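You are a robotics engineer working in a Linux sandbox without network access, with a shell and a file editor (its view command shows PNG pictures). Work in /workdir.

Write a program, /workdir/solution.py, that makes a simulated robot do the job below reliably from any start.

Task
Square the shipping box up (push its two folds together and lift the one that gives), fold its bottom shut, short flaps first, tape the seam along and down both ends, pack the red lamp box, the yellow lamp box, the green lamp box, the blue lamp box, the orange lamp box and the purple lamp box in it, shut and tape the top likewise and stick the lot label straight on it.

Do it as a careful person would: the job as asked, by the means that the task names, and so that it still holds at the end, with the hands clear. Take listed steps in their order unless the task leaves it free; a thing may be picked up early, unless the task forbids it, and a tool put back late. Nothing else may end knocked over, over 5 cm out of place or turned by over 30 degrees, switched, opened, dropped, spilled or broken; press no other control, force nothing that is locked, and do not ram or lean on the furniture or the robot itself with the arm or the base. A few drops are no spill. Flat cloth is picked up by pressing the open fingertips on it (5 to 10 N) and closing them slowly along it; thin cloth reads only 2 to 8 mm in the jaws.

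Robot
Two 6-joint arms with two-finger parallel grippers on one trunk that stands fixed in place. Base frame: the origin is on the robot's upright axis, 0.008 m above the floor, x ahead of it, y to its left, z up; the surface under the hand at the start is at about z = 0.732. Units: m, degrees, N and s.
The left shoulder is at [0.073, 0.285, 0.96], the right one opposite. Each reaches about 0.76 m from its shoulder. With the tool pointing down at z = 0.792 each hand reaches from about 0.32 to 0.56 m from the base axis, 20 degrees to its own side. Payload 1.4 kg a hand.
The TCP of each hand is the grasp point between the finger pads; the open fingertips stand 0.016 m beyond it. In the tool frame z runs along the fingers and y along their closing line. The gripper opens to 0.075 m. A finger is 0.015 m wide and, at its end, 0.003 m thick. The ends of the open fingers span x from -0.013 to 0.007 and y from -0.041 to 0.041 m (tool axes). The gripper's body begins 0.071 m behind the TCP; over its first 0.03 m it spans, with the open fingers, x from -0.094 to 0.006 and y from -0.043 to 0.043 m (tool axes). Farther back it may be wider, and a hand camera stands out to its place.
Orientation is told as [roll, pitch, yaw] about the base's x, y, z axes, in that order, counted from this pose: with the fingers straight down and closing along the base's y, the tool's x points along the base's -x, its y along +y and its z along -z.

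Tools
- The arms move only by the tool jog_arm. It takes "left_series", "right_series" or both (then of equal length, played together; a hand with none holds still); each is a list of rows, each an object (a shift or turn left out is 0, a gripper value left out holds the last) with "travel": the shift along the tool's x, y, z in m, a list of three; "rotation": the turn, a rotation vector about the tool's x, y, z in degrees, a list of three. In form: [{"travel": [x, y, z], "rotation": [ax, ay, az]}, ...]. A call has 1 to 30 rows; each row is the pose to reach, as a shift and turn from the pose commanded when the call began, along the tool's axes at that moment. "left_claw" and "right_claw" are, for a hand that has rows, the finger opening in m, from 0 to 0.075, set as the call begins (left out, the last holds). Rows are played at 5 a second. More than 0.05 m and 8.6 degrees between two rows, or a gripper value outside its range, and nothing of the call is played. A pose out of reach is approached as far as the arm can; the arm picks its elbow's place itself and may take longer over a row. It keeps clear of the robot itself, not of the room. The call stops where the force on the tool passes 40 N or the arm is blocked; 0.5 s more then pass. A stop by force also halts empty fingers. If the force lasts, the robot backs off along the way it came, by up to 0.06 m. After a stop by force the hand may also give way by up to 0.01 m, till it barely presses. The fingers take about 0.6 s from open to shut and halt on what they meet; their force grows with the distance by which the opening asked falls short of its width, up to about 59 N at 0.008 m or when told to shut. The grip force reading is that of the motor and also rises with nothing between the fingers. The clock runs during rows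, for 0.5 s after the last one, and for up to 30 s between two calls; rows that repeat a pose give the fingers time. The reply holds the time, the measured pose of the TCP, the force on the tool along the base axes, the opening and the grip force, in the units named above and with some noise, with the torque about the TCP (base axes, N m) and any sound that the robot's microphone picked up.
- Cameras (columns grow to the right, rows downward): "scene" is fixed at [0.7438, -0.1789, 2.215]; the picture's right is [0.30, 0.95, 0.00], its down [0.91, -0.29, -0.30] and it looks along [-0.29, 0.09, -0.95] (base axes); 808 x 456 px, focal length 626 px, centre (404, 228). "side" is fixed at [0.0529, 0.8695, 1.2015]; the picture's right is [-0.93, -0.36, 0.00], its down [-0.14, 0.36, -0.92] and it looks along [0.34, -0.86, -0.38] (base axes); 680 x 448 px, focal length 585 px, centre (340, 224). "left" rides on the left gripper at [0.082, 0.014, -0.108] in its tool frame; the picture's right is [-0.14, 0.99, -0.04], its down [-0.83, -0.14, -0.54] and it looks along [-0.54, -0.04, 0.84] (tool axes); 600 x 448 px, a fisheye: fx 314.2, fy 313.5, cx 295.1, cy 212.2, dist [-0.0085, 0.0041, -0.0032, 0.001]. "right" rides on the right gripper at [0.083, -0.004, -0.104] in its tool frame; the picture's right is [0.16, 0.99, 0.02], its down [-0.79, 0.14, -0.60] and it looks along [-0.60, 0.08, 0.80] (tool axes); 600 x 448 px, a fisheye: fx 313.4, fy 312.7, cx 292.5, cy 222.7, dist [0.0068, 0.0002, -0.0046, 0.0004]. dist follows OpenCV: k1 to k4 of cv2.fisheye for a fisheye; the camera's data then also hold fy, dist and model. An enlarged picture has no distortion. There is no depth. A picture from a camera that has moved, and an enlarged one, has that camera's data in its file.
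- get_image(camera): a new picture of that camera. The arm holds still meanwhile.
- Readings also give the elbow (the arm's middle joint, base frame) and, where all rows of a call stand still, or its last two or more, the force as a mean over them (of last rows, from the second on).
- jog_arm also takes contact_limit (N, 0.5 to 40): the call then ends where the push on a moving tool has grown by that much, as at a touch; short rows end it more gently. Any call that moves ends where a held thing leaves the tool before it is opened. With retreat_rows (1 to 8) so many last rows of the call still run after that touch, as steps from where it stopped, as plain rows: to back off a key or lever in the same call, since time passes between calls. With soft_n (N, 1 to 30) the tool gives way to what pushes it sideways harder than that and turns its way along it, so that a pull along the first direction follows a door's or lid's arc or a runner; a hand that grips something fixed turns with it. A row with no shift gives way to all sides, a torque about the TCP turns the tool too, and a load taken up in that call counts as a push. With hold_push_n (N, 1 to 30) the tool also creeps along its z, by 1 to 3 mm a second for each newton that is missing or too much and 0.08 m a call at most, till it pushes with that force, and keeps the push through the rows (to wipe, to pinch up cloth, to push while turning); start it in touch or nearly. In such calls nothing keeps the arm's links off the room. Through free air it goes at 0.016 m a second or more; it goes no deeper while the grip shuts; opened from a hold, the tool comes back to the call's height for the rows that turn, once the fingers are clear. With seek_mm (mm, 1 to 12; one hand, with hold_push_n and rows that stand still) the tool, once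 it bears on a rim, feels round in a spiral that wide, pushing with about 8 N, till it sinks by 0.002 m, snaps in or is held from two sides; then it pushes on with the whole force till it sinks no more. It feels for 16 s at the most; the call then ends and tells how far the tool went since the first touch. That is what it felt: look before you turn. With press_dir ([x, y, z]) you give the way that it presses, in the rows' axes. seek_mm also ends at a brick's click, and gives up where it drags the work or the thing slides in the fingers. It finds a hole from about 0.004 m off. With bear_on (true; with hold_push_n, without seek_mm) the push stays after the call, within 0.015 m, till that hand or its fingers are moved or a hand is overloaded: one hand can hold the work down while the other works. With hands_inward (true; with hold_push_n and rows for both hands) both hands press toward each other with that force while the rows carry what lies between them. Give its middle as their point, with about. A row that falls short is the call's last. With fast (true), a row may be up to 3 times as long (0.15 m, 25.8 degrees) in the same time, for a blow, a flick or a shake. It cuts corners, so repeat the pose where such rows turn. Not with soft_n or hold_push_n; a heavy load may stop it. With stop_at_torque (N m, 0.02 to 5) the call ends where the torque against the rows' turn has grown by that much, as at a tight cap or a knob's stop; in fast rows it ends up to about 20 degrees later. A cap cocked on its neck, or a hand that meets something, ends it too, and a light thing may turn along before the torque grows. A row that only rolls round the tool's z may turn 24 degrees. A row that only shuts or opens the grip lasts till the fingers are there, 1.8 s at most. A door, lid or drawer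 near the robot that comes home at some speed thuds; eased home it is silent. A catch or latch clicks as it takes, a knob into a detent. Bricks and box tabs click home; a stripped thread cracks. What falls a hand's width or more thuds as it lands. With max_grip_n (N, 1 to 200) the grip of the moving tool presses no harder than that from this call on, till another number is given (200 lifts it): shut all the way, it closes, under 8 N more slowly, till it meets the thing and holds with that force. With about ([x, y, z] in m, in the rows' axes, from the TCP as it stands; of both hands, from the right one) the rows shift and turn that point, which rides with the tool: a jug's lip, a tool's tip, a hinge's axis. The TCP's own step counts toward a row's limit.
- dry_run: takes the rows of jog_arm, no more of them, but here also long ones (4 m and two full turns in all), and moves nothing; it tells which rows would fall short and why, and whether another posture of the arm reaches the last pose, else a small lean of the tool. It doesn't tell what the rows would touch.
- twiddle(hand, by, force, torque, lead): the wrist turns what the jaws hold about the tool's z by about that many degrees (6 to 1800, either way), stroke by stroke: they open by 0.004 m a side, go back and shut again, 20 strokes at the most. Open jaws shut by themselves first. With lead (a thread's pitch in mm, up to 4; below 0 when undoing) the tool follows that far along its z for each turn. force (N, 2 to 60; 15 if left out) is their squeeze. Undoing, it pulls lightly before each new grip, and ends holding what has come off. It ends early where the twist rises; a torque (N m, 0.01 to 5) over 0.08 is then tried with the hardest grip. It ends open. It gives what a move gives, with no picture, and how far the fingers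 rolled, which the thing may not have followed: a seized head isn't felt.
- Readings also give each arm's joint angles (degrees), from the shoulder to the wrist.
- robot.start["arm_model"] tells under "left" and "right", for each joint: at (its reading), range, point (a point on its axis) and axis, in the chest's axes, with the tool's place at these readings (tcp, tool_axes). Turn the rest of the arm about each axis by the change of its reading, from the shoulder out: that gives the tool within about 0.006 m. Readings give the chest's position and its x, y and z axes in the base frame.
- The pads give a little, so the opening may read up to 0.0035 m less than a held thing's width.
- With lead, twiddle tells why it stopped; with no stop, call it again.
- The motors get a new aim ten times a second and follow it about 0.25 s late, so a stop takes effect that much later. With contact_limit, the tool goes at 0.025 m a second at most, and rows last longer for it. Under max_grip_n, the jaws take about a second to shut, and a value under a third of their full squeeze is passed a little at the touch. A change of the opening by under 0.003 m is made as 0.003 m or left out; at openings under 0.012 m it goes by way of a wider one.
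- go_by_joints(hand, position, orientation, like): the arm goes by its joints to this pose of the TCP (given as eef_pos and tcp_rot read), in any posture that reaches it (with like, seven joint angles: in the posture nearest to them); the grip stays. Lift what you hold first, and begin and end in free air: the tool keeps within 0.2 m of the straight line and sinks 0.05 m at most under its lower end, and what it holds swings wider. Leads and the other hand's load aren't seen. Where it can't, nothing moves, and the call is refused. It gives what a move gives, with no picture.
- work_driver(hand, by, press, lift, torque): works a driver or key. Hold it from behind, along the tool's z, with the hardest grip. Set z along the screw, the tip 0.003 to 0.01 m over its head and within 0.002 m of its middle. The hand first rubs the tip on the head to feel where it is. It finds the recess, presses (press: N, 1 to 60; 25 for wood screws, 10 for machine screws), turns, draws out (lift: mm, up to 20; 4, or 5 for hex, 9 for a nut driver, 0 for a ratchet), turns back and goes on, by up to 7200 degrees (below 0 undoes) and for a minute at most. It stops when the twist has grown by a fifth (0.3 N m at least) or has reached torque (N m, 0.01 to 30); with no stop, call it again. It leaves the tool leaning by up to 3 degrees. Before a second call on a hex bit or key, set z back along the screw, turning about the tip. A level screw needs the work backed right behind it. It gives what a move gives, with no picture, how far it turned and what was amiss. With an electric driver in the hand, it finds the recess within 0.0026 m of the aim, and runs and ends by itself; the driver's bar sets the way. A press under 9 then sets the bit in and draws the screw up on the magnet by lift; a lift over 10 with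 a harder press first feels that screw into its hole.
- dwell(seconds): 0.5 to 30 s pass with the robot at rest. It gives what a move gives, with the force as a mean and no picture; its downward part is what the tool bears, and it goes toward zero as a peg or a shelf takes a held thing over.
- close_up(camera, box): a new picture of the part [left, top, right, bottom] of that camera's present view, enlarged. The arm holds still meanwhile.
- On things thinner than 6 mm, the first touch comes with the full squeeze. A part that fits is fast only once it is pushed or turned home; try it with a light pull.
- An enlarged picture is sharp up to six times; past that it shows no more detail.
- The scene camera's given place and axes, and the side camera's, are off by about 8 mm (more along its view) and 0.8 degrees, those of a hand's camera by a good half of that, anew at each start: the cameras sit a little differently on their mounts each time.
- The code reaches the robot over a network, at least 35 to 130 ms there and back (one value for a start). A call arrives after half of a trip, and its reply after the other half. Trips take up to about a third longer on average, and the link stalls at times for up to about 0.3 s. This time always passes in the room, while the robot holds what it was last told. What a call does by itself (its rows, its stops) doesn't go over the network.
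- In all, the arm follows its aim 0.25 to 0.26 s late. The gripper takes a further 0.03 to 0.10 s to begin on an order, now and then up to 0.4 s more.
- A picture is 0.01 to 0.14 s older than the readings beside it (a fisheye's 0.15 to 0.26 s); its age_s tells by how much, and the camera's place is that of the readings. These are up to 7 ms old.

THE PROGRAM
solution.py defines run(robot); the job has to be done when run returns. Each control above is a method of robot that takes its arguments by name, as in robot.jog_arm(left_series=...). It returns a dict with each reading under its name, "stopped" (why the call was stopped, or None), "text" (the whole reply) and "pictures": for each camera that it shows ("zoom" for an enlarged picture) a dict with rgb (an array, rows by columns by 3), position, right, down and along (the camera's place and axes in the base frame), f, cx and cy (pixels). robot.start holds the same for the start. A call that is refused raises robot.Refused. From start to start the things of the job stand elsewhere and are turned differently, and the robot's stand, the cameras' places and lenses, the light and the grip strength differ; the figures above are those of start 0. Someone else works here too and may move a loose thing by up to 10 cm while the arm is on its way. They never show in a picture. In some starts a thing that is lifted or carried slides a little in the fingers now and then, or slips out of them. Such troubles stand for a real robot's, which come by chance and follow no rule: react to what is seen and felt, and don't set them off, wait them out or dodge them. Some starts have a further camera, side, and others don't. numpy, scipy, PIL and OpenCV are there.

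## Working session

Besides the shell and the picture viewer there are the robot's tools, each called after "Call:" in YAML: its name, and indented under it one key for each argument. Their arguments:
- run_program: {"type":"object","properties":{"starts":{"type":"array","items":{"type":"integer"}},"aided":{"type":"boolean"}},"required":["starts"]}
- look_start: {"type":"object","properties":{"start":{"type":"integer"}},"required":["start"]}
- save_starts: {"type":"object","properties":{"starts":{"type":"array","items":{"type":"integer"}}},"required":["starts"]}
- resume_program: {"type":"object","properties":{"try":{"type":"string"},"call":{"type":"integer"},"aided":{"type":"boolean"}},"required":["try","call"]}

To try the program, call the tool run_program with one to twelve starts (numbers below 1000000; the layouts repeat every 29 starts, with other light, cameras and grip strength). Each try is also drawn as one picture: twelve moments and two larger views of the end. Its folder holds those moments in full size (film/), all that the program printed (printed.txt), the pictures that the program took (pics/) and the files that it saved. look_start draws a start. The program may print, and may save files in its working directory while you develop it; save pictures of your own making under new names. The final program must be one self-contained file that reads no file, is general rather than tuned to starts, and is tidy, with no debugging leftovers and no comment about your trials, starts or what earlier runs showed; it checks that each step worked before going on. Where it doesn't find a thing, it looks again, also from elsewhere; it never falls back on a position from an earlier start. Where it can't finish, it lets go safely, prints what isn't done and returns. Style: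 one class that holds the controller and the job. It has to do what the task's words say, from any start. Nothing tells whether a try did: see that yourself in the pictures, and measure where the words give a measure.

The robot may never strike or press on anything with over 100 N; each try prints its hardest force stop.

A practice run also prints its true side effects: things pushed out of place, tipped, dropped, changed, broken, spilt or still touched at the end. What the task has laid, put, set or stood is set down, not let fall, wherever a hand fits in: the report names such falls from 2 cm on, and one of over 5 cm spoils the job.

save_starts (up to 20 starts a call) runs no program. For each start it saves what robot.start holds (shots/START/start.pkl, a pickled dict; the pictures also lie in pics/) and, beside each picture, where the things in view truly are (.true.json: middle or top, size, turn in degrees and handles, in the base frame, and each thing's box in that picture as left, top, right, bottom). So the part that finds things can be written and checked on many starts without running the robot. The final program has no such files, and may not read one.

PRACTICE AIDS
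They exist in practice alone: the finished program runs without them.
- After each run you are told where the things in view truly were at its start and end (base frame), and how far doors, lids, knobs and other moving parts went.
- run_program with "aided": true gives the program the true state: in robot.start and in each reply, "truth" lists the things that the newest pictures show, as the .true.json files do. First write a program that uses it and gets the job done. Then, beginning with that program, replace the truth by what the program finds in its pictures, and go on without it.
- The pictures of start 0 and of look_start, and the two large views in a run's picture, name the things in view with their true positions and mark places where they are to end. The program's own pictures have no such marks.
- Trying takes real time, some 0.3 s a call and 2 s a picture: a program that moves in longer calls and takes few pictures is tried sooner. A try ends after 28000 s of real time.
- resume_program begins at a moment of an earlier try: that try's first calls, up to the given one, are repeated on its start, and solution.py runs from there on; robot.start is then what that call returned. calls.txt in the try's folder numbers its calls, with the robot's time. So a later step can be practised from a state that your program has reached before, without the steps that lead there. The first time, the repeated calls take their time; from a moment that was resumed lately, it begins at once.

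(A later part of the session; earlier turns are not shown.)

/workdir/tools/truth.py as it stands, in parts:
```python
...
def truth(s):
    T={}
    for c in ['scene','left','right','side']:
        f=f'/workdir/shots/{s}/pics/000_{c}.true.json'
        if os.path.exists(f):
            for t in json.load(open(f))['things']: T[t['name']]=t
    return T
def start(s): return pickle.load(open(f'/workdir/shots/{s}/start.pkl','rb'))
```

```bash
cd /workdir && for e in e7 e12 e13 e35 gunhead e36; do echo "#### $e"; cat exp/$e.py; done
```

```text
#### e7
def run(robot):
    b=Bot(robot)
    t=b.truth['shipping box inside']; yaw=t['yaw']; u=cs(yaw,X,Y); a=np.cross(Z,u)
    c=V(*t['top'])+0.049*a; c[2]=b.truth['red lamp box']['foot_top_z'][0]
    def ori(tilt,lean=8): return rv(u*lean)@rv(a*tilt)@frame(-Z,-u)
    def look(): b.zoom('side',c+0.1*Z+0.05*u,0.4); short(b)
    L=c-0.125*u; Rr=c+0.272*u
    b.move(left=tip(L+0.15*Z,ori(-22)),right=tip(Rr+0.15*Z,ori(3,15)),claw={'left':0,'right':0})
    b.move(left=tip(L-0.008*Z,ori(-22)),right=tip(Rr-0.008*Z,ori(3)),step=0.015)
    zl,zr=tp(b,'left')[2],tp(b,'right')[2]; P(c,zl,zr)
    L=c-0.111*u; L[2]=zl; Rr[2]=zr+0.008; goal=Rr.copy()
    for i in range(4):
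        b.move(left=b.push('left',*tip(L,ori(-22)),-4*Z+2*u,L),right=tip(goal,ori(3)),step=0.005)
        e=Rr[2]-tp(b,'right')[2]; P('servo',e); goal[2]+=0.7*e
        if abs(e)<0.001: break
    def hold(L,Rr,tl,tr,f,lean,down=3):
        d=unit(Rr-L); return b.push('left',*tip(L,ori(-tl,lean[0])),f*d-down*Z,L),b.push('right',*tip(Rr,ori(tr,lean[1])),-f*d,Rr)
    def play(W,**k): b.move(left=[w[0] for w in W],right=[w[1] for w in W],**k); D=np.linalg.norm(tp(b,'left')-tp(b,'right')); P(b.n,round(D,4),tp(b,'left'),tp(b,'right'),b.r['left_ft_force'],b.r['right_ft_force']); return D
    Rr=L+0.372*u; Rr[2]=zr+0.008
    play([hold(L,Rr,22,3,5,(8,8))],step=0.006)
    L,Rr=tp(b,'left'),tp(b,'right'); D0=np.linalg.norm(Rr-L); u=unit((Rr-L)*[1,1,0]); Rr=L+D0*cs(9,u,Z)
    D0=play([hold(L,Rr,28,15,6,(8,15))],step=0.008,turn=3)
    for f in [9,12,15,18,21,24,27]:
        D=play([hold(L,Rr,28,15,f,(8,15))],step=0.008,turn=3)
        if D<D0-0.006: break
        D0=D
    P('gave at',f); look()
    H=L+0.223*u+0.003*Z
    def W(th,ph): return hold(H+0.222*cs(180-ph,u,Z)-0.003*Z,H+0.149*cs(th,u,Z),np.interp(ph,[0,15],[28,40]),np.interp(th,[25,90],[15,45]),np.interp(th,[25,60],[6,3]),(np.interp(ph,[0,45],[8,20]),np.interp(th,[25,90],[15,25])),3 if ph==0 else 0)
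    for ths in [(25,30,40,50),(60,70,80,88)]: play([W(t,0) for t in ths],step=0.01,turn=4); look()
    for phs in [(5,10,20),(30,40),(30,20,10,0)]: play([W(88,p) for p in phs],step=0.01,turn=4); look()
    b.move(left=tip(L-0.02*u+0.03*Z,ori(-28)),right=tip(H+0.15*Z+0.06*u,ori(45,25)),step=0.01); look()
    b.save()
#### e12
def run(robot):
    b=Bot(robot); T=0.733
    L=V(0.4657,0.175,0.7294); u=unit(V(0.4815,-0.1902,0.7294)-L); a=np.cross(Z,u)
    def ori(tilt,lean,u=u): return rv(u*lean)@rv(np.cross(Z,u)*tilt)@frame(-Z,-u)
    def hold(L,Rr,tl,tr,f,lean,down=3):
        d=unit(Rr-L); return b.push('left',*tip(L,ori(-tl,lean[0])),f*d-down*Z,L),b.push('right',*tip(Rr,ori(tr,lean[1])),-f*d,Rr)
    def play(W,**k): b.move(left=[w[0] for w in W],right=[w[1] for w in W],**k); D=np.linalg.norm(tp(b,'left')-tp(b,'right')); P(b.n,round(D,4),tp(b,'left'),tp(b,'right'),b.r['left_ft_force'],b.r['right_ft_force']); return D
    def look(): b.zoom('side',V(0.44,0.03,0.87),0.4); short(b)
    H=L+0.223*u+0.003*Z
    def W(th,ph): return hold(H+0.222*cs(180-ph,u,Z)-0.003*Z,H+0.149*cs(th,u,Z),np.interp(ph,[0,15,40,55],[28,40,40,45]),np.interp(th,[25,90],[15,45])+np.interp(ph,[40,60],[0,5]),np.interp(th,[25,60],[6,3]),(np.interp(ph,[0,45],[8,20]),np.interp(th,[25,90],[15,25])),3 if ph==0 else 0)
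    for phs in [(45,50),(55,)]: play([W(88,p) for p in phs],step=0.01,turn=4); look()
    b.call('dwell',seconds=6); look()
    for phs in [(50,40,30,20,10,0)]: play([W(88,p) for p in phs],step=0.01,turn=4); look()
    b.move(left=tip(L-0.02*u+0.03*Z,ori(-28,8)),right=tip(H+0.15*Z+0.06*u,ori(45,25)),step=0.01); look()
    b.call('dwell',seconds=6); look()
    b.save()
#### e13
def run(robot):
    b=Bot(robot); T=0.733
    yaw=-88; u=cs(yaw,X,Y); a=np.cross(Z,u); K=V(0.472,0.0565,0.888)-0.0555*a   # crease of the upper flap
    def hand(K,yaw,pitch,back=0.028,skew=12,side=0.0):
        u=cs(yaw,X,Y); a=np.cross(Z,u); d=cs(-pitch,a,Z)
        return tip(K-back*d+side*u,frame(cs(skew,d,u),np.cross(u,d)))
    def look(): b.zoom('side',V(0.44,0.03,0.87),0.4); short(b)
    l,r=b.cmd['left'],b.cmd['right']
    b.move(left=[(l[0]+V(0,0.03,0.2),l[1])],right=[(V(0.33,-0.3,0.95),rpy(0,-10,0))],claw={'left':0.05})
    b.move(left=jway(b,'left',*hand(K+0.08*Z,yaw,25,0.1)))
    b.move(left=[hand(K-0.075*a,yaw,15)]); look()
    b.move(left=[hand(K,yaw,15)],step=0.015); look()
    b.grip('left',0); look()
    yaw2=-55; a2=np.cross(Z,cs(yaw2,X,Y)); E=V(0.42,0.03,T)-0.075*a2
    def Kof(phi): return E+0.239*cs(phi+38.9,-a2,Z)
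    b.move(left=[hand(K+0.07*Z,yaw,55),hand(Kof(48)+0.03*Z,yaw2,95)],step=0.012,turn=6); look()
    b.move(left=[hand(Kof(p),yaw2,np.interp(p,[55,90],[95,90])) for p in(60,70)],step=0.01,turn=5); look(); b.move(left=[hand(Kof(p),yaw2,90) for p in(80,90)],step=0.01,turn=5); look()
    b.grip('left',0.04); b.move(left=[hand(Kof(90),yaw2,90,0.11)]); look()
    b.save()
#### e35
def run(robot):
    b=Bot(robot); T=0.733
    B=Box(b,T+0.1875); B.set((0.438,0.03),-59); fl=dict(l=0,r=0,f=0,b=0)
    global EXTRA; EXTRA=lambda pose:([],plates(B,fl))
    c0=V(0.412,0.055,B.top)
    def look(cam='side'):
        B.look(cam); b.save()
        if np.linalg.norm(B.c-c0)>0.05: raise SystemError('moved')
    def pin(r,sk=40): return tip(B(-0.02,0.077,r),frame(-cs(sk,Z,-B.u),B.a))
    b.move(left=jway(b,'left',*pin(0.1))+[pin(0.05)],claw={'left':0.04}); b.grip('left',0)
    B.set(c0,-72); b.move(left=pin(0.05),step=0.01,turn=3); b.grip('left',0.04); b.move(left=pin(0.11))
    b.move(left=jway(b,'left',V(0.3,0.33,1.1),rpy(0,-25,0))); look()
    F=Flap(b,B,'right','r',32,0,25)
    b.move(right=jway(b,'right',*F.edge(0,0,0.04)),claw={'right':0})
    fl['r']=108; b.move(right=[F.edge(0,0,0.005),F.edge(5,10),F.edge(15,13),F.edge(30,9),F.edge(45,7.5),F.edge(62,7.5),F.face(78,8,45),F.face(92,8,60),F.face(108,8,68)],step=0.01); look()
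    fl['r']=55; b.move(right=[F.face(75,3,68),F.face(55,0,65,sk=25),F.face(45,0,60,0.01,sk=30),F.face(45,0,60,0.06,sk=35)],step=0.015)
    def ori(t): return rv(B.u*22)@frame(cs(t,-Z,-B.u),np.cross(cs(t,-Z,-B.u),cs(t,-B.u,Z)))
    def edge(al,F,up=0):
        E=B(-0.112,0,-0.004+up)+0.075*cs(al,Z,B.u); R=ori(25)
        return b.push('right',E-R@V(-0.026,0,-0.006),R,-F*cs(10,Z,-B.u),E)
    def both(z,t,F,x=0,du=0,da=0):
        p=B(-0.055+du,-0.003+da,z); R=ori(t)
        return b.push('right',p-R@V(-0.008,0,0.016),R,-F*Z,B(x,-0.005,z))
    b.move(right=jway(b,'right',*edge(0,0,0.04)))
    fl.update(l=95,r=95); b.move(right=[edge(0,0,0.005),edge(5,6.5),edge(15,8.4),edge(30,5.8),edge(45,4.8),edge(60,4.8),both(0.008,27,4,-0.055),both(-0.008,32,5.5,-0.04),both(-0.008,41,8,-0.012)],step=0.01,turn=4); look()
    F=Flap(b,B,'left','b',55,-0.068)
    b.move(left=jway(b,'left',*F.edge(0,0,0.04)),claw={'left':0})
    fl['b']=48; b.move(left=[F.edge(0,0,0.005),F.edge(5,10),F.edge(15,15),F.edge(30,13),F.edge(48,11)],step=0.01); look()
    fl['b']=68; b.move(right=[both(0,41,0),both(0.03,41,0,0,0.012,-0.012),both(0.1,41,0,0,0.08,-0.035)],left=[F.edge(50,12),F.edge(55,12),F.edge(62,12)],step=0.015); look()
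    fl['b']=90; b.move(left=[F.edge(72,11),F.face(85,9,35,sk=52),F.face(92,9,48,sk=48)],step=0.008); look()
    def bar(lean,z,F,x=0.025):
        p=B(x,0.022,z); R=frame(cs(lean,-Z,B.a),-B.u)
        return b.push('right',p-R@V(0.005,0,0.016),R,-F*Z,p)
    b.move(right=jway(b,'right',*bar(35,0.1,0,0.04)),claw={'right':0.02})
    b.move(right=[bar(26,0.04,0),bar(20,0.004,0),bar(20,0.002,11)],step=0.012)
    b.move(left=[F.face(90,0,48,sk=48),F.face(80,0,45,0.02,sk=50),F.edge(20,0,0.05)],step=0.015); look()
    F=Flap(b,B,'left','f',55,-0.068,25)
    b.move(left=jway(b,'left',*F.edge(0,0,0.04)))
    fl['f']=90; b.move(left=[F.edge(0,0,0.005),F.edge(5,10),F.edge(15,15),F.edge(30,13),F.edge(45,11),F.edge(65,10),F.face(80,9,42,sk=52),F.face(92,9,55,sk=48)],step=0.01); look()
    b.move(right=[bar(x,0.002,11) for x in(35,50,65,80)],step=0.015,turn=6)
    b.move(left=[F.face(90,0,55,sk=48),F.face(80,0,55,0.02,sk=48),F.face(80,0,55,0.1,sk=48)],right=[bar(80,0.002,17)]*3,step=0.015)
    b.move(left=jway(b,'left',V(0.3,0.33,1.1),rpy(0,-25,0)))
    b.move(right=[bar(80,0.002,17,-0.03),bar(80,0.002,17,-0.01)],step=0.012); look()
#### gunhead
def setup(robot,c=(0.413,0.065),yaw=-70):
    global b,g,B,m,EXTRA
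    b=Bot(robot); g=Gun(b,32,V(0.0077,-0.0103,0.0117)); T=0.733; g.T=rv(V(2.2,-4.8,-5.8))@g.T@rv(Z*180)
    B=Box(b,T+0.1875); B.set(c,yaw); fl=dict(l=90,r=90,f=90,b=90)
    EXTRA=lambda pose:([place(GUNB,pose['left'][0]-pose['left'][1]@g.T.T@g.G,pose['left'][1]@g.T.T)],plates(B,fl))
    m=-B.u
def go(t,p,lean,F=V(0,0,0),step=0.01,cams=('scene',),fit=False,**k):
    b.move(left=g.cmd(p,gunR(m,lean),F),step=step,turn=4,**k); r,Rg=g.now(); tx=b.r['text']
    for c in cams: b.zoom(c,p,0.2)
    tr=b.truth.get('blue tape gun'); tr=guntruth(tr,Rg) if tr else (r,Rg)
    P(b.n,t,'roller',B.loc(r),'true',B.loc(tr[0]),np.round(B.M@tov(tr[1]@gunR(m,lean).T),1),'F',(B.M@b.r['left_ft_force']).round(1),[l for l in tx.split('\n') if 'sound' in l.lower() or 'heard' in l.lower()])
    if cams: short(b)
    if fit: gunfit(g)
    b.save(); t=b.truth.get('shipping box inside')
    if t and b.robot.__class__.__name__!='Fake':
        if np.linalg.norm(V(*t['top'])[:2]-B.c[:2])>0.025: raise SystemError('moved')
        B.set(t['top'],t['yaw'])
def bar(lean,z,F,x=0.025,y=0.022):
    p=B(x,y,z); R=frame(cs(lean,-Z,B.a),-B.u)
    return b.push('right',p-R@V(0.005,0,0.016),R,-F*Z,p)
#### e36
def setup(robot,c=(0.418,0.035),yaw=-71):
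    global b,g,B,m,EXTRA
    b=Bot(robot); g=Gun(b,32,V(-0.0265,0,-0.004)); T=0.733; g.T=g.T@rv(Z*180)
    B=Box(b,T+0.1875); B.set(c,yaw); fl=dict(l=90,r=90,f=90,b=90)
    EXTRA=lambda pose:([place(GUNB,pose['left'][0]-pose['left'][1]@g.T.T@g.G,pose['left'][1]@g.T.T)],plates(B,fl))
    m=-B.u
def go(t,p,lean,F=V(0,0,0),step=0.01,cams=('scene',),fit=False,**k):
    b.move(left=g.cmd(p,gunR(m,lean),F),step=step,turn=4,**k); r,Rg=g.now(); tx=b.r['text']
    for c in cams: b.zoom(c,p,0.2)
    tr=b.truth.get('blue tape gun'); tr=guntruth(tr,Rg) if tr else (r,Rg)
    P(b.n,t,'roller',B.loc(r),'true',B.loc(tr[0]),np.round(B.M@tov(tr[1]@gunR(m,lean).T),1),'F',(B.M@b.r['left_ft_force']).round(1),[l for l in tx.split('\n') if 'sound' in l.lower() or 'heard' in l.lower()])
    if cams: short(b)
    if fit: gunfit(g)
    b.save(); t=b.truth.get('shipping box inside')
    if t and b.robot.__class__.__name__!='Fake':
        if np.linalg.norm(V(*t['top'])[:2]-B.c[:2])>0.025: raise SystemError('moved')
        B.set(t['top'],t['yaw'])
def bar(lean,z,F,x=0.025,y=0.022):
    p=B(x,y,z); R=frame(cs(lean,-Z,B.a),-B.u)
    return b.push('right',p-R@V(0.005,0,0.016),R,-F*Z,p)
def run(robot):
    setup(robot); T0=g.T
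    b.move(right=[bar(80,0.002,14,-0.05),bar(80,0.002,17,-0.02)],step=0.012); B.look()
    gx=cs(5,X,Y); H=V(0.3548,0.319,0.762)+0.036*gx-0.006*Z; g1=Gun(b,20,g.G); R=rv(Z*3)@g1.T
    b.move(left=jway(b,'left',H+0.2*Z,R)+[(H+0.08*Z,R)],claw={'left':0.05}); b.move(left=(H,R),step=0.015); b.grip('left',0)
    def at(G,yaw,w=4): g1.W=w; Rg=rv(Z*yaw); return g1.cmd(G+Rg@(ROLL-g1.G),Rg)
    H2=V(0.40,0.40,H[2])
    b.move(left=[at(H+0.04*Z,3),at(H2+0.04*Z,-52),at(H2+0.005*Z,-52),at(H2,-52,0)],step=0.015); b.grip('left',0.05); b.move(left=at(H2+0.06*Z,-52,0))
    b.move(left=jway(b,'left',V(0.33,0.42,1.0),rpy(0,-10,30))); b.zoom('scene',H2,0.5); t=b.truth.get('blue tape gun',dict(yaw=-52,handles=[H2])); P(t)
    gx=cs(t['yaw'],X,Y); H=V(*t['handles'][0])+0.036*gx-0.006*Z; R=rv(Z*(t['yaw']-1))@g.T
    if robot.__class__.__name__=='Fake': H=H2; R=rv(Z*-52)@g.T
    b.move(left=jway(b,'left',V(0.40,0.40,0.98),R)+[(H+0.08*Z,R)],claw={'left':0.05}); b.move(left=(H,R),step=0.015); b.grip('left',0); b.show('grip',['left'])
    b.move(left=[(H+0.06*Z,R),(V(0.40,0.40,0.98),R)])
    b.move(left=jway(b,'left',*g.cmd(B(-0.15,0.10,0.08),gunR(m,40))))
    b.move(left=[g.cmd(B(0.0,0.10,0.06),gunR(m,35)),g.cmd(B(0.15,0.08,0.04),gunR(m,35))])
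    go('above',B(0.16,0,0.0),25,step=0.02,cams=('scene','side'),fit=True); P(g.G,tov(g.T@T0.T)); b.pic('left'); b.save()
```

```bash
cd /workdir && for e in e37 e39 e43 e44 e46 e47 e49; do echo "#### $e"; cat exp/$e.py; done; cat tools/dry.py tools/mk.py tools/last.sh tools/truth.py tools/cam.py
```

```text
#### e37
def setup(robot,c=(0.413,0.065),yaw=-70):
    global b,g,B,m,EXTRA
    b=Bot(robot); g=Gun(b,32,V(0.0077,-0.0103,0.0117)); T=0.733; g.T=rv(V(2.2,-3.1,-5.3))@g.T@rv(Z*180)
    B=Box(b,T+0.1875); B.set(c,yaw); fl=dict(l=90,r=90,f=90,b=90)
    EXTRA=lambda pose:([place(GUNB,pose['left'][0]-pose['left'][1]@g.T.T@g.G,pose['left'][1]@g.T.T)],plates(B,fl))
    m=-B.u
def go(t,p,lean,F=V(0,0,0),step=0.01,cams=('scene',),fit=False,**k):
    b.move(left=g.cmd(p,gunR(m,lean),F),step=step,turn=4,**k); r,Rg=g.now(); tx=b.r['text']
    for c in cams: b.zoom(c,p,0.2)
    tr=b.truth.get('blue tape gun'); tr=guntruth(tr,Rg) if tr else (r,Rg)
    P(b.n,t,'roller',B.loc(r),'true',B.loc(tr[0]),np.round(B.M@tov(tr[1]@gunR(m,lean).T),1),'F',(B.M@b.r['left_ft_force']).round(1),[l for l in tx.split('\n') if 'sound' in l.lower() or 'heard' in l.lower()])
    if cams: short(b)
    if fit: gunfit(g)
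    b.save(); t=b.truth.get('shipping box inside')
    if t and b.robot.__class__.__name__!='Fake':
        if np.linalg.norm(V(*t['top'])[:2]-B.c[:2])>0.025: raise SystemError('moved')
        B.set(t['top'],t['yaw'])
def bar(lean,z,F,x=0.025,y=0.022):
    p=B(x,y,z); R=frame(cs(lean,-Z,B.a),-B.u)
    return b.push('right',p-R@V(0.005,0,0.016),R,-F*Z,p)
def run(robot):
    setup(robot)
    b.move(right=bar(80,0.002,17,0.02),claw={'right':0.005})
    go('down',B(0.155,0,-0.05),14,cams=(),fit=True)
    go('touch',B(0.132,0,-0.05),14,3.5*m)
    go('up',B(0.132,0,-0.02),14,3.5*m,cams=())
    go('up',B(0.131,0,0.005),14,3.5*m)
    go('up',B(0.118,0,0.024),12,2*m)
    go('over',B(0.095,0,0.021),11,-2*Z+m)
    go('over',B(0.09,0,0.017),9,-11*Z)
    b.move(right=[bar(80,0.002,0,0.02),bar(80,0.018,0,0.01),bar(85,0.015,0,0.01,-0.1),bar(85,-0.06,0,0.02,-0.1)],step=0.015)
    go('alone',B(0.085,0,0.017),12,-11*Z,cams=('scene','side'))
    go('roll',B(0.06,0,0.017),22,-11*Z)
    go('roll',B(0.02,0,0.017),28,-11*Z,cams=('scene','side'))
#### e39
def setup(robot,c=(0.413,0.065),yaw=-70):
    global b,g,B,m,EXTRA
    b=Bot(robot); g=Gun(b,32,V(0.0077,-0.0103,0.0117)); T=0.733; g.T=rv(V(2.2,-4.8,-5.8))@g.T@rv(Z*180)
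    B=Box(b,T+0.1875); B.set(c,yaw); fl=dict(l=90,r=90,f=90,b=90)
    EXTRA=lambda pose:([place(GUNB,pose['left'][0]-pose['left'][1]@g.T.T@g.G,pose['left'][1]@g.T.T)],plates(B,fl))
    m=-B.u
def go(t,p,lean,F=V(0,0,0),step=0.01,cams=('scene',),fit=False,**k):
    b.move(left=g.cmd(p,gunR(m,lean),F),step=step,turn=4,**k); r,Rg=g.now(); tx=b.r['text']
    for c in cams: b.zoom(c,p,0.2)
    tr=b.truth.get('blue tape gun'); tr=guntruth(tr,Rg) if tr else (r,Rg)
    P(b.n,t,'roller',B.loc(r),'true',B.loc(tr[0]),np.round(B.M@tov(tr[1]@gunR(m,lean).T),1),'F',(B.M@b.r['left_ft_force']).round(1),[l for l in tx.split('\n') if 'sound' in l.lower() or 'heard' in l.lower()])
    if cams: short(b)
    if fit: gunfit(g)
    b.save(); t=b.truth.get('shipping box inside')
    if t and b.robot.__class__.__name__!='Fake':
        if np.linalg.norm(V(*t['top'])[:2]-B.c[:2])>0.025: raise SystemError('moved')
        B.set(t['top'],t['yaw'])
def bar(lean,z,F,x=0.025,y=0.022):
    p=B(x,y,z); R=frame(cs(lean,-Z,B.a),-B.u)
    return b.push('right',p-R@V(0.005,0,0.016),R,-F*Z,p)
def run(robot):
    setup(robot,(0.409,0.064)); b.cmd['right']=b.pose('right'); P(b.pose('right')[0],b.q('right'))
    go('alone',B(0.08,0,0.018),18,-6*Z,cams=('scene','side'))
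    go('roll',B(0.06,0,0.018),22,-8*Z)
    go('roll',B(0.02,0,0.018),28,-8*Z,cams=('scene','side'))
    go('roll',B(-0.04,0,0.018),28,-8*Z)
    go('roll',B(-0.09,0,0.018),28,-8*Z,cams=('scene','side'))
#### e43
def setup(robot,c=(0.413,0.065),yaw=-70):
    global b,g,B,m,EXTRA
    b=Bot(robot); g=Gun(b,32,V(0.0077,-0.0103,0.0117)); T=0.733; g.T=rv(V(2.2,-4.8,-5.8))@g.T@rv(Z*180)
    B=Box(b,T+0.1875); B.set(c,yaw); fl=dict(l=90,r=90,f=90,b=90)
    EXTRA=lambda pose:([place(GUNB,pose['left'][0]-pose['left'][1]@g.T.T@g.G,pose['left'][1]@g.T.T)],plates(B,fl))
    m=-B.u
def go(t,p,lean,F=V(0,0,0),step=0.01,cams=('scene',),fit=False,**k):
    b.move(left=g.cmd(p,gunR(m,lean),F),step=step,turn=4,**k); r,Rg=g.now(); tx=b.r['text']
    for c in cams: b.zoom(c,p,0.2)
    tr=b.truth.get('blue tape gun'); tr=guntruth(tr,Rg) if tr else (r,Rg)
    P(b.n,t,'roller',B.loc(r),'true',B.loc(tr[0]),np.round(B.M@tov(tr[1]@gunR(m,lean).T),1),'F',(B.M@b.r['left_ft_force']).round(1),[l for l in tx.split('\n') if 'sound' in l.lower() or 'heard' in l.lower()])
    if cams: short(b)
    if fit: gunfit(g)
    b.save(); t=b.truth.get('shipping box inside')
    if t and b.robot.__class__.__name__!='Fake':
        if np.linalg.norm(V(*t['top'])[:2]-B.c[:2])>0.025: raise SystemError('moved')
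        B.set(t['top'],t['yaw'])
def bar(lean,z,F,x=0.025,y=0.022):
    p=B(x,y,z); R=frame(cs(lean,-Z,B.a),-B.u)
    return b.push('right',p-R@V(0.005,0,0.016),R,-F*Z,p)
def run(robot):
    setup(robot,(0.409,0.064)); S=('side',)
    go('fit',B(-0.09,0,0.018),42,-6*Z,cams=S,fit=True)
    b.move(right=[bar(70,0.04,0,0.02,-0.08),bar(60,0.03,0,0.01,0),bar(60,0.002,0,0.01,0),bar(60,0.002,17,0.01,0)],step=0.015)
    go('roll',B(-0.10,0,0.019),45,-2*Z,cams=())
    go('edge',B(-0.118,0,0.014),50,-1*Z-1*m,cams=())
    go('wall',B(-0.122,0,-0.008),52,-1*m,cams=())
    for z in(-0.008,-0.02,-0.035,-0.05): go('wall',B(-0.117,0,z),52,-8*m,cams=())
    go('off',B(-0.14,0,-0.05),45,cams=S); go('tilt',B(-0.14,0,-0.06),30,cams=S); go('tilt',B(-0.14,0,-0.075),15,cams=S)
    for x in(-0.17,-0.19,-0.21,-0.23):
        go('off',B(x,0.03,-0.07),40,cams=())
        if 'snap' in b.r['text']: break
    go('off',B(-0.19,0.06,0.03),25,cams=S)
    b.move(right=[bar(60,0.002,0,0.01,0),bar(60,0.06,0,0.01,0)])
    def at(G,yaw,w=4): g.W=w; Rg=rv(Z*yaw); return g.cmd(G+Rg@(ROLL-V(-0.0265,0,-0.004)),Rg)
    H2=V(0.50,0.45,0.756)
    b.move(left=jway(b,'left',*at(V(0.42,0.42,0.98),-52)))
    b.move(left=[at(V(0.42,0.43,0.85),-52)]); b.zoom('scene',V(0.42,0.3,0.8),0.7); b.save()
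#### e44
def setup(robot,c=(0.413,0.065),yaw=-70):
    global b,g,B,m,EXTRA
    b=Bot(robot); g=Gun(b,32,V(0.0077,-0.0103,0.0117)); T=0.733; g.T=rv(V(2.2,-4.8,-5.8))@g.T@rv(Z*180)
    B=Box(b,T+0.1875); B.set(c,yaw); fl=dict(l=90,r=90,f=90,b=90)
    EXTRA=lambda pose:([place(GUNB,pose['left'][0]-pose['left'][1]@g.T.T@g.G,pose['left'][1]@g.T.T)],plates(B,fl))
    m=-B.u
def go(t,p,lean,F=V(0,0,0),step=0.01,cams=('scene',),fit=False,**k):
    b.move(left=g.cmd(p,gunR(m,lean),F),step=step,turn=4,**k); r,Rg=g.now(); tx=b.r['text']
    for c in cams: b.zoom(c,p,0.2)
    tr=b.truth.get('blue tape gun'); tr=guntruth(tr,Rg) if tr else (r,Rg)
    P(b.n,t,'roller',B.loc(r),'true',B.loc(tr[0]),np.round(B.M@tov(tr[1]@gunR(m,lean).T),1),'F',(B.M@b.r['left_ft_force']).round(1),[l for l in tx.split('\n') if 'sound' in l.lower() or 'heard' in l.lower()])
    if cams: short(b)
    if fit: gunfit(g)
    b.save(); t=b.truth.get('shipping box inside')
    if t and b.robot.__class__.__name__!='Fake':
        if np.linalg.norm(V(*t['top'])[:2]-B.c[:2])>0.025: raise SystemError('moved')
        B.set(t['top'],t['yaw'])
def bar(lean,z,F,x=0.025,y=0.022):
    p=B(x,y,z); R=frame(cs(lean,-Z,B.a),-B.u)
    return b.push('right',p-R@V(0.005,0,0.016),R,-F*Z,p)
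def run(robot):
    setup(robot,(0.412,0.065)); T=0.733
    global EXTRA; EXTRA=lambda pose:([],[])
    g.T=Gun(b,32,0).T@rv(Z*180); g.G=V(-0.0265,0,-0.004)
    def at(G,yaw,w=4): g.W=w; Rg=rv(Z*yaw); return g.cmd(G+Rg@(ROLL-g.G),Rg)
    H2=V(0.40,0.42,0.756)
    b.move(left=[at(H2+0.06*Z,-45),at(H2+0.005*Z,-45),at(H2,-45,0)],step=0.015); b.grip('left',0.05); b.move(left=at(H2+0.1*Z,-45,0))
    def look(): b.zoom('side',V(0.44,0.05,0.87),0.45); short(b); b.save()
    def hold(x,y,yaw,lift,ph,F,out=0,k=33):
        u=cs(yaw,X,Y); a=np.cross(Z,u); c=V(x,y,T+0.131+lift)-0.03*cs(ph,a,-Z); d=cs(ph+33,a,-Z); o={}
        for h,sg in(('left',1),('right',-1)):
            R=frame(cs(k,sg*u,d),np.cross(u,d))
            if R[:,0]@(sg*u)<0: R=R@rv(Z*180)
            p=c-sg*(0.114+out)*u; o[h]=b.push(h,p-R@V(0.005,0,0.016),R,sg*F*u,p)
        return o
    def play(W,**k): b.move(left=[w['left'] for w in W],right=[w['right'] for w in W],**k)
    o=hold(0.412,0.065,-70,0.06,0,0,0.06)
    b.move(left=jway(b,'left',*o['left']),claw={'left':0.06}); p,R=b.cmd['right']; b.move(right=(p+0.15*B.u+0.03*Z,R)); b.move(right=jway(b,'right',*o['right']),claw={'right':0.06})
    play([hold(0.412,0.065,-70,0,0,0,0.03),hold(0.412,0.065,-70,0,0,0),hold(0.412,0.065,-70,0,0,7)],step=0.012); look()
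    play([hold(0.412,0.065,-70,0.03,0,7),hold(0.42,0.065,-75,0.035,25,7),hold(0.43,0.065,-80,0.03,50,7)],step=0.012,turn=5); look()
    play([hold(0.44,0.065,-85,0.0,75,7),hold(0.44,0.065,-88,-0.03,90,7)],step=0.012,turn=5); look()
    play([hold(0.44,0.065,-88,-0.056,90,7),hold(0.44,0.065,-88,-0.054,90,0),hold(0.44,0.065,-88,-0.054,90,0,0.02),hold(0.44,0.065,-88,0.03,80,0,0.03)],step=0.012,turn=5); look()
#### e46
def run(robot):
    b=Bot(robot); T=0.733
    def look(): b.zoom('side',V(0.44,0.05,0.87),0.45); short(b); b.save(); P(tp(b,'left'),tp(b,'right'),b.r['left_ft_force'],b.r['right_ft_force'],b.r.get('heard'))
    def hold(x,y,yaw,z,F,out=0,dl=75,k=45):
        u=cs(yaw,X,Y); a=np.cross(Z,u); c=V(x,y,T+z); d=cs(dl,a,-Z); o={}
        for h,sg in(('left',1),('right',-1)):
            zz=cs(k,sg*u,d); R=frame(zz,-u)@rv(Z*25*-sg)
            p=c-sg*(0.117+out)*u; o[h]=ptip(b,h,p,R,sg*F*u)
        return o
    def play(W,**k): b.move(left=[w['left'] for w in W],right=[w['right'] for w in W],**k)
    x,y,w=0.473-0.03,0.06,-86
    play([hold(x,y,w,0.19,0,0.03),hold(x,y,w,0.093,0,0.03)],claw={'left':0,'right':0})
    play([hold(x,y,w,0.093,0),hold(x,y,w,0.093,12)],step=0.012); look()
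    play([hold(x+0.015,y,w,0.12,12)],step=0.006); look()
    play([hold(x+0.03,y,w,0.14,12)],step=0.006); look()
    play([hold(x+0.03,y,w,0.165,12)],step=0.006); look()
    play([hold(0.38,y,w,0.165,12)],step=0.01); look()
    play([hold(0.42,y,w,0.135,12)],step=0.006); look()
    play([hold(0.455,y,w,0.115,12),hold(0.465,y,w,0.093,12)],step=0.006); look()
#### e47
def run(robot):
    b=Bot(robot); T=0.733; fake=robot.__class__.__name__=='Fake'
    B=Box(b,T+0.115); B.set((0.42,0.02),-52); fl=dict(l=0,r=0,f=0,b=0)
    global EXTRA; EXTRA=lambda pose:([],plates(B,fl)[1:])
    def hold(x,y,yaw,z,F,out=0,dl=75,k=50):
        u=cs(yaw,X,Y); c=V(x,y,T+z)+0.03*np.cross(Z,u); w=cs((yaw-90)/2,X,Y); d=cs(dl,np.cross(Z,w),-Z); o={}
        for h,sg in(('left',1),('right',-1)):
            R=frame(cs(k,sg*w,d),-w)@rv(Z*25*-sg)
            p=c-sg*(0.117+out)*u; o[h]=ptip(b,h,p,R,sg*F*u)
        return o
    def play(W,**k): b.move(left=[w['left'] for w in W],right=[w['right'] for w in W],**k)
    play([hold(0.42,0.02,-52,0.09,10),hold(0.42,0.02,-52,0.085,5),hold(0.42,0.02,-52,0.085,0,0.015),hold(0.42,0.02,-52,0.22,0,0.04)],step=0.012,turn=5)
    b.move(left=jway(b,'left',V(0.25,0.45,1.05),rpy(0,-10,30)),claw={'left':0}); b.move(right=jway(b,'right',V(0.25,-0.35,1.0),rpy(0,0,0)),claw={'right':0.075})
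    def look():
        b.zoom('scene',V(0.42,-0.2,0.8),0.5); t=b.truth['shipping box inside']
        if not fake: B.set(t['top'],(t['yaw']+145)%180-145)
        P(b.n,B.c,B.yaw,[(k[:3],B.loc(V(*v['centre'])).round(3).tolist(),round(v['yaw']-B.yaw)%90,v['tilt']) for k,v in b.truth.items() if 'lamp' in k and v['centre'][1]>-0.15]); b.save()
    look(); L={k.split()[0]:v for k,v in b.truth.items() if 'lamp' in k}
    L0=dict(red=(.316,-.224,42),yellow=(.383,-.257,-160),green=(.384,-.418,-133),blue=(.371,-.509,38),orange=(.493,-.281,177),purple=(.378,-.332,-2))
    a=b.arm['right']
    for (k,(x,y,w)),(su,row) in zip(L0.items(),[(-1,1),(0,1),(1,1),(-1,0),(0,0),(1,0)]):
        sg=-1 if su<0 else 1; az=np.degrees(np.arctan2(y+.3,x-.06)); w=(w-(az+sg*60)+45)%90-45+az+sg*60
        p=V(x,y,T+0.088-0.006); R=rpy(0,0,w)
        b.move(right=jway(b,'right',p+0.07*Z,R),claw={'right':0.068}); b.move(right=(p,R),step=0.015); b.grip('right',0,max_grip_n=12); P(k,b.r['right_gripper_width'],b.r['right_grasp_force'])
        def at(u,aa,z,lean): Q=rv(B.u*lean); return B(u,aa,-0.115+0.008+z)+Q@(0.082*Z),Q@rpy(0,0,B.yaw+90+sg*90)
        u=su*0.068; a0=0.025 if row else -0.018
        b.move(right=(p+0.12*Z,R)); b.move(right=jway(b,'right',*at(0.17,-0.05,0.21,12))+[at(u,a0+0.01,0.21,20)])
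        b.move(right=[at(u,a0+0.005,0.15,13),at(u,a0,0.10,8 if row else 4)]+([at(u,0.035,0.03,8),at(u,0.046,0.004,8)] if row else [at(u,a0,0.03,0),at(u,a0,0.001,0)]),step=0.015); b.show('set',['right'])
        if su==0: b.pic('right')
        b.grip('right',0.056); P(b.r.get('heard'))
        b.move(right=[at(u,0.043 if row else a0,0.035,8*row),at(u,a0,0.10,8),at(u,a0,0.14,13),at(0.17,-0.05,0.14,5)]); 
        if su>=0: look()
    b.move(right=jway(b,'right',V(0.25,-0.35,1.0),rpy(0,0,0))); look()
#### e49
def run(robot):
    b=Bot(robot); rng=np.random.default_rng(1); a=b.arm['right']; obs=[]
    b.move(left=jway(b,'left',V(0.25,0.45,1.05),rpy(0,-10,30)))
    b.pic('scene'); c=np.mean([v['centre'] for k,v in b.truth.items() if 'lamp' in k],0)
    while len(obs)<36:
        q=rng.uniform([-45,-20,40,-50,40,-110],[50,70,150,85,140,110]); p,R=a.fk(q)
        cam=p+R@V(.083,0,-.104); d=R@V(-.6,0,.8); B=arm_balls(a,q,0.075)
        if (B[len(B)//20:,2]-B[len(B)//20:,3]).min()<0.86 or p[0]>0.56 or p[0]<0.25 or abs(p[1]+.25)>.3 or unit(c-cam)@d<0.88 or np.linalg.norm(c-cam)>0.38: continue
        b.move(right=jway(b,'right',V(.3,-.3,1.08),rpy(0,-30,0))); b.move(right=jway(b,'right',p,R)); b.call('dwell',seconds=0.5)
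        r=b.call('get_image',camera='right'); pic={k:v for k,v in r['pictures']['right'].items() if k!='rgb'}
        obs.append(dict(pic=pic,truth=r['truth'],pose=b.pose('right'),q=b.q('right'),cmd=(p,R)))
    pickle.dump((b.model,obs),open('obs.pkl','wb'))
"""dry.py start [every]: runs solution.py against a kinematic stand-in; prints gaps, draws view/a.png"""
import sys,os,runpy,numpy as np,cv2; sys.path[:0]=['/workdir/tools','/workdir/exp']
from lib0 import *; import truth as T, draw
s=int(sys.argv[1]); S=T.start(s); tr=T.truth(s); S['truth']=list(tr.values())
os.makedirs('/tmp/dry',exist_ok=True); os.chdir('/tmp/dry')
G=runpy.run_path('/workdir/solution.py')
A={h:Arm(S['arm_model'][h]) for h in('left','right')}
lamps=[(V(*t['centre']),rv(Z*t['yaw']),V(*t['size'])/2) for n,t in tr.items() if 'lamp' in n]
class Fake:
    Refused=RuntimeError
    def __init__(s):
        s.pose={h:(V(*S[h+'_eef_pos']),rpy(*S[h+'_tcp_rot'])) for h in A}; s.w={h:.075 for h in A}; s.n=0; s.fr=[]
        if 'CMD' in G: s.pose={h:(np.array(c[0]),np.array(c[1])) for h,c in G['CMD'].items()}
        s.w.update(G.get('WID',{})); s.start=s.rep()
    def rep(s):
        r=dict(S); r['stopped']=None; r['text']=''
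        for h in A: r[h+'_eef_pos']=s.pose[h][0]; r[h+'_tcp_rot']=torpy(s.pose[h][1]); r[h+'_gripper_width']=s.w[h]; r[h+'_joint angles']=np.insert(A[h].ik(*s.pose[h])[0],2,0)
        r['pictures']=dict(S['pictures'],zoom=S['pictures']['scene']); return r
    def jog_arm(s,**k):
        s.n+=1; P0=dict(s.pose); N=max(len(k.get(h+'_series',[])) for h in A); worst=np.full(6,999.); ex=G['run'].__globals__.get('EXTRA',lambda pose:([],[]))
        for h in A: s.w[h]=k.get(h+'_claw',s.w[h])
        for i in range(N):
            for h in A:
                if h+'_series' in k: x=k[h+'_series'][i]; s.pose[h]=(P0[h][0]+P0[h][1]@x['travel'],P0[h][1]@rv(x['rotation']))
            Q={h:A[h].ik(*s.pose[h]) for h in A}; B=[arm_balls(A[h],Q[h][0],s.w[h]) for h in A]; B[0]=np.vstack([B[0]]+ex(s.pose)[0])
            worst=np.minimum(worst,[gap(*B)*1000,min(boxgap(np.vstack(B),*l) for l in lamps)*1000,Q['left'][1],Q['right'][1]]+[min([boxgap(x[np.linalg.norm(x[:,:3]-s.pose[h][0],axis=1)>0.035],*l) for l in ex(s.pose)[1]]+[.999])*1000 for x,h in zip(B,A)])
        print(s.n,'arms %.0f lamps %.0f margin %.0f %.0f box %.0f %.0f'%tuple(worst),Q['left'][0].round(),Q['right'][0].round())
        s.fr.append((s.n,B,dict(s.pose)))
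        return s.rep()
    def go_by_joints(s,hand,position,orientation,like=None): s.n+=1; s.pose[hand]=(V(*position),rpy(*orientation)); return s.rep()
    def __getattr__(s,n):
        def f(**k): s.n+=1; return s.rep()
        return f
G['run'].__globals__['KP']=np.full(6,float(os.environ.get('KP',0))) if os.environ.get('KP') else KP
F=Fake(); G['run'](F)
if len(sys.argv)>2:
    ex=G['run'].__globals__.get('EXTRA',lambda pose:([],[])); ims=[]
    for n,B,pose in F.fr:
        if str(n) in sys.argv[2].split(','):
            e,bx=ex(pose); ims.append(np.vstack([draw.view(B+e,lamps+bx,az,el,txt=str(n)) for az,el in[(0,89),(10,15)]]))
    cv2.imwrite('/workdir/view/a.png',np.hstack(ims))
import sys,pickle,glob,numpy as np
src=open('/workdir/exp/lib0.py').read()
if len(sys.argv)>2:
    d=glob.glob(f'/workdir/runs/{sys.argv[2]}*')[0]; D=pickle.load(open(d+'/log.pkl','rb'))
    n0=D.get('n0',0); n=int(sys.argv[3]) if len(sys.argv)>3 else n0+len(D['log'])
    cmd=D['log'][n-n0-1][3]
    src+=f"\nMODEL={D['model']!r}\nCMD={ {h:(np.asarray(c[0]).tolist(),c[1].tolist()) for h,c in cmd.items()}!r}\n"
    src+=f"""_B=Bot
class Bot(_B):
    def __init__(s,robot):
        _B.__init__(s,robot,MODEL); s.n=s.n0={n}
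        s.cmd={{h:(np.array(c[0]),np.array(c[1])) for h,c in CMD.items()}}
"""
    r=[x[2] for x in D['log'][:n-n0] if 'left_eef_pos' in x[2]][-1]; src+=f"WID={ {h:r[h+'_gripper_width'] for h in cmd}!r}\n"
    print(d,n)
open('/workdir/solution.py','w').write(src+open(f'/workdir/exp/{sys.argv[1]}.py').read()+'''
_run=run
def run(robot):
    try: _run(robot)
    except Exception as e: import traceback; P('ABORT',traceback.format_exc()[-300:])
''')
#!/bin/bash
# usage: last.sh cols scale [pattern] [count]
cd /workdir; d=$(ls -d runs/* | tail -1); echo $d; cat $d/out.txt 2>/dev/null | cut -c1-250 | head -${LINES_MAX:-60}
python3 tools/mont.py view/a.png ${1:-3} ${2:-0.8} $(ls -v $d/pics/*${3}*.png | grep -v /000_ | tail -${4:-99})
import json,pickle,numpy as np,os
def truth(s):
    T={}
    for c in ['scene','left','right','side']:
        f=f'/workdir/shots/{s}/pics/000_{c}.true.json'
        if os.path.exists(f):
            for t in json.load(open(f))['things']: T[t['name']]=t
    return T
def start(s): return pickle.load(open(f'/workdir/shots/{s}/start.pkl','rb'))
import numpy as np, cv2, json
def load(png):
    p=json.load(open(png[:-4]+'.json'))
    p={k:(np.array(v) if isinstance(v,list) else v) for k,v in p.items()}
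    p['rgb']=cv2.imread(png)[:,:,::-1].copy()
    return p
def project(p,X):
    X=np.asarray(X,float); d=X-p['position']
    x,y,z=d@p['right'],d@p['down'],d@p['along']
    if p.get('model')=='fisheye':
        r=np.hypot(x,y)+1e-12; th=np.arctan2(r,z); k=p['dist']
        td=th*(1+k[0]*th**2+k[1]*th**4+k[2]*th**6+k[3]*th**8)
        return np.stack([p['cx']+p['f']*td*x/r,p['cy']+p['fy']*td*y/r],-1)
    return np.stack([p['cx']+p['f']*x/z,p['cy']+p['f']*y/z],-1)
def ray(p,uv):
    uv=np.asarray(uv,float)
    a=(uv[...,0]-p['cx'])/p['f']; b=(uv[...,1]-p['cy'])/p.get('fy',p['f'])
    if p.get('model')=='fisheye':
        td=np.hypot(a,b)+1e-12; th=td.copy(); k=p['dist']
        for _ in range(8): th=td/(1+k[0]*th**2+k[1]*th**4+k[2]*th**6+k[3]*th**8)
        a,b,c=a/td*np.sin(th),b/td*np.sin(th),np.cos(th)
    else: c=np.ones_like(a)
    d=a[...,None]*p['right']+b[...,None]*p['down']+c[...,None]*p['along']
    return d/np.linalg.norm(d,axis=-1,keepdims=True)
def onz(p,uv,z):
    d=ray(p,uv); return p['position']+d*((z-p['position'][2])/d[...,2])[...,None]
def topview(p,z,x0=0.15,x1=0.95,y0=-0.75,y1=0.8,res=0.003):
    xs=np.arange(x1,x0,-res); ys=np.arange(y1,y0,-res)
    G=np.stack(list(np.meshgrid(xs,ys,indexing='ij'))+[np.full((len(xs),len(ys)),z)],-1)
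    uv=project(p,G).astype(np.float32)
    return cv2.remap(p['rgb'],uv[...,0],uv[...,1],cv2.INTER_LINEAR)
```

```bash
cd /workdir && python3 - <<'E'
import sys; sys.path[:0]=['tools']
import truth as T
t=T.truth(3)
for k,v in t.items(): print(v)
S=T.start(3); print(S.keys()); print(S['arm_model']['right'])
E
```

```text
{'name': 'shipping box', 'centre': [0.472, 0.069, 0.735], 'size': [0.22, 0.111, 0.004], 'yaw': -88.0, 'tilt': 0, 'foot_top_z': [0.733, 0.736], 'box': [304, 283, 388, 311]}
{'name': 'red lamp box', 'centre': [0.316, -0.224, 0.777], 'size': [0.046, 0.046, 0.088], 'yaw': 42.0, 'tilt': 0, 'foot_top_z': [0.733, 0.821], 'box': [481, 229, 496, 267]}
{'name': 'shipping box inside', 'top': [0.423, 0.068, 0.811], 'size': [0.208, 0.138], 'yaw': -88.0}
{'name': 'yellow lamp box', 'centre': [0.383, -0.257, 0.777], 'size': [0.046, 0.046, 0.088], 'yaw': -160.0, 'tilt': 0, 'foot_top_z': [0.733, 0.821]}
{'name': 'green lamp box', 'centre': [0.384, -0.418, 0.777], 'size': [0.046, 0.046, 0.088], 'yaw': -133.0, 'tilt': 0, 'foot_top_z': [0.733, 0.821], 'box': [488, 205, 510, 241]}
{'name': 'blue lamp box', 'centre': [0.371, -0.509, 0.777], 'size': [0.046, 0.046, 0.088], 'yaw': 38.0, 'tilt': 0, 'foot_top_z': [0.733, 0.821], 'box': [508, 198, 530, 233]}
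{'name': 'orange lamp box', 'centre': [0.493, -0.281, 0.777], 'size': [0.046, 0.046, 0.088], 'yaw': 177.0, 'tilt': 0, 'foot_top_z': [0.733, 0.821], 'box': [423, 207, 444, 246]}
{'name': 'purple lamp box', 'centre': [0.378, -0.332, 0.777], 'size': [0.046, 0.046, 0.088], 'yaw': -2.0, 'tilt': 0, 'foot_top_z': [0.733, 0.821], 'box': [479, 212, 497, 234]}
{'name': 'lot label', 'centre': [0.499, 0.501, 0.808], 'size': [0.06, 0.09, 0.0], 'yaw': -67.0, 'tilt': 0, 'foot_top_z': [0.807, 0.809], 'box': [155, 311, 216, 335]}
{'name': 'shipping box front bottom flap', 'centre': [0.379, 0.066, 0.735], 'handles': [[0.348, 0.101, 0.735]], 'moves': 'turns', 'axis': [-0.03, 1.0, 0.0], 'pivot': [0.417, 0.067, 0.735], 'now': 0.0, 'shut_open': [90.0, 0.0], 'box': [344, 284, 430, 322]}
{'name': 'shipping box back bottom flap', 'centre': [0.383, -0.083, 0.744], 'handles': [[0.354, -0.12, 0.744]], 'moves': 'turns', 'axis': [0.03, -1.0, 0.0], 'pivot': [0.421, -0.082, 0.744], 'now': 0.0, 'shut_open': [90.0, 0.0], 'box': [387, 255, 436, 293]}
{'name': 'shipping box left bottom flap', 'centre': [0.382, 0.102, 0.741], 'handles': [[0.352, 0.077, 0.742]], 'moves': 'turns', 'axis': [0.03, -1.0, 0.03], 'pivot': [0.42, 0.103, 0.741], 'now': 0.0, 'shut_open': [90.0, 0.0], 'box': [342, 282, 411, 319]}
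{'name': 'shipping box back wall', 'centre': [0.477, -0.081, 0.744], 'moves': 'turns', 'axis': [-1.0, -0.03, 0.0], 'pivot': [0.48, -0.191, 0.742], 'now': 178.0, 'shut_open': [90.0, 0.0], 'box': [348, 243, 436, 283]}
{'name': 'shipping box left wall', 'centre': [0.471, 0.104, 0.741], 'moves': 'turns', 'axis': [-1.0, -0.03, 0.0], 'pivot': [0.474, 0.029, 0.742], 'now': 2.0, 'shut_open': [90.0, 0.0], 'box': [305, 270, 383, 308]}
{'name': 'shipping box back top flap', 'centre': [0.57, -0.078, 0.744], 'handles': [[0.6, -0.077, 0.744]], 'moves': 'turns', 'axis': [-0.03, 1.0, 0.0], 'pivot': [0.532, -0.079, 0.744], 'now': 0.0, 'shut_open': [90.0, 0.0], 'box': [326, 237, 401, 269]}
{'name': 'shipping box left top flap', 'centre': [0.561, 0.107, 0.741], 'handles': [[0.591, 0.107, 0.741]], 'moves': 'turns', 'axis': [-0.03, 1.0, -0.03], 'pivot': [0.523, 0.106, 0.741], 'now': 0.0, 'shut_open': [90.0, 0.0], 'box': [283, 262, 348, 293]}
dict_keys(['stopped', 'text', 'clock', 'left_eef_pos', 'left_tcp_rot', 'left_ft_force', 'left_ft_torque', 'left_gripper_width', 'left_grasp_force', 'left_joint angles', 'left_elbow', 'right_eef_pos', 'right_tcp_rot', 'right_ft_force', 'right_ft_torque', 'right_gripper_width', 'right_grasp_force', 'right_joint angles', 'right_elbow', 'chest position', 'chest axes', 'pictures', 'arm_model'])
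{'at': [12.34, 8.17, 0.0, 94.88, 76.64, 89.59, 12.48], 'range': [[-148.0, 173.0], [-88.0, 118.0], [0.0, 0.0], [2.0, 175.0], [-88.0, 88.0], [2.0, 178.0], [-118.0, 118.0]], 'point': [[0.06, -0.3, -0.0409], [0.0795, -0.2957, 0.0], [0.0795, -0.2957, 0.0], [0.1162, -0.2877, 0.2613], [0.3626, -0.2338, 0.2644], [0.4015, -0.2253, 0.1907], [0.3631, -0.2334, 0.1551]], 'axis': [[0.0, 0.0, 1.0], [-0.2137, 0.9769, 0.0], [0.0, 0.0, 0.0], [-0.2137, 0.9769, 0.0], [-0.2137, 0.9769, 0.0], [-0.9769, -0.2137, -0.0053], [0.0037, 0.0081, -1.0]], 'slides': [False, False, False, False, False, False, False], 'tcp': [0.3196, -0.2323, 0.024], 'tool_axes': [[-1.0, 0.0023, -0.0037], [0.0023, 1.0, 0.0081], [0.0037, 0.0081, -1.0]]}
```

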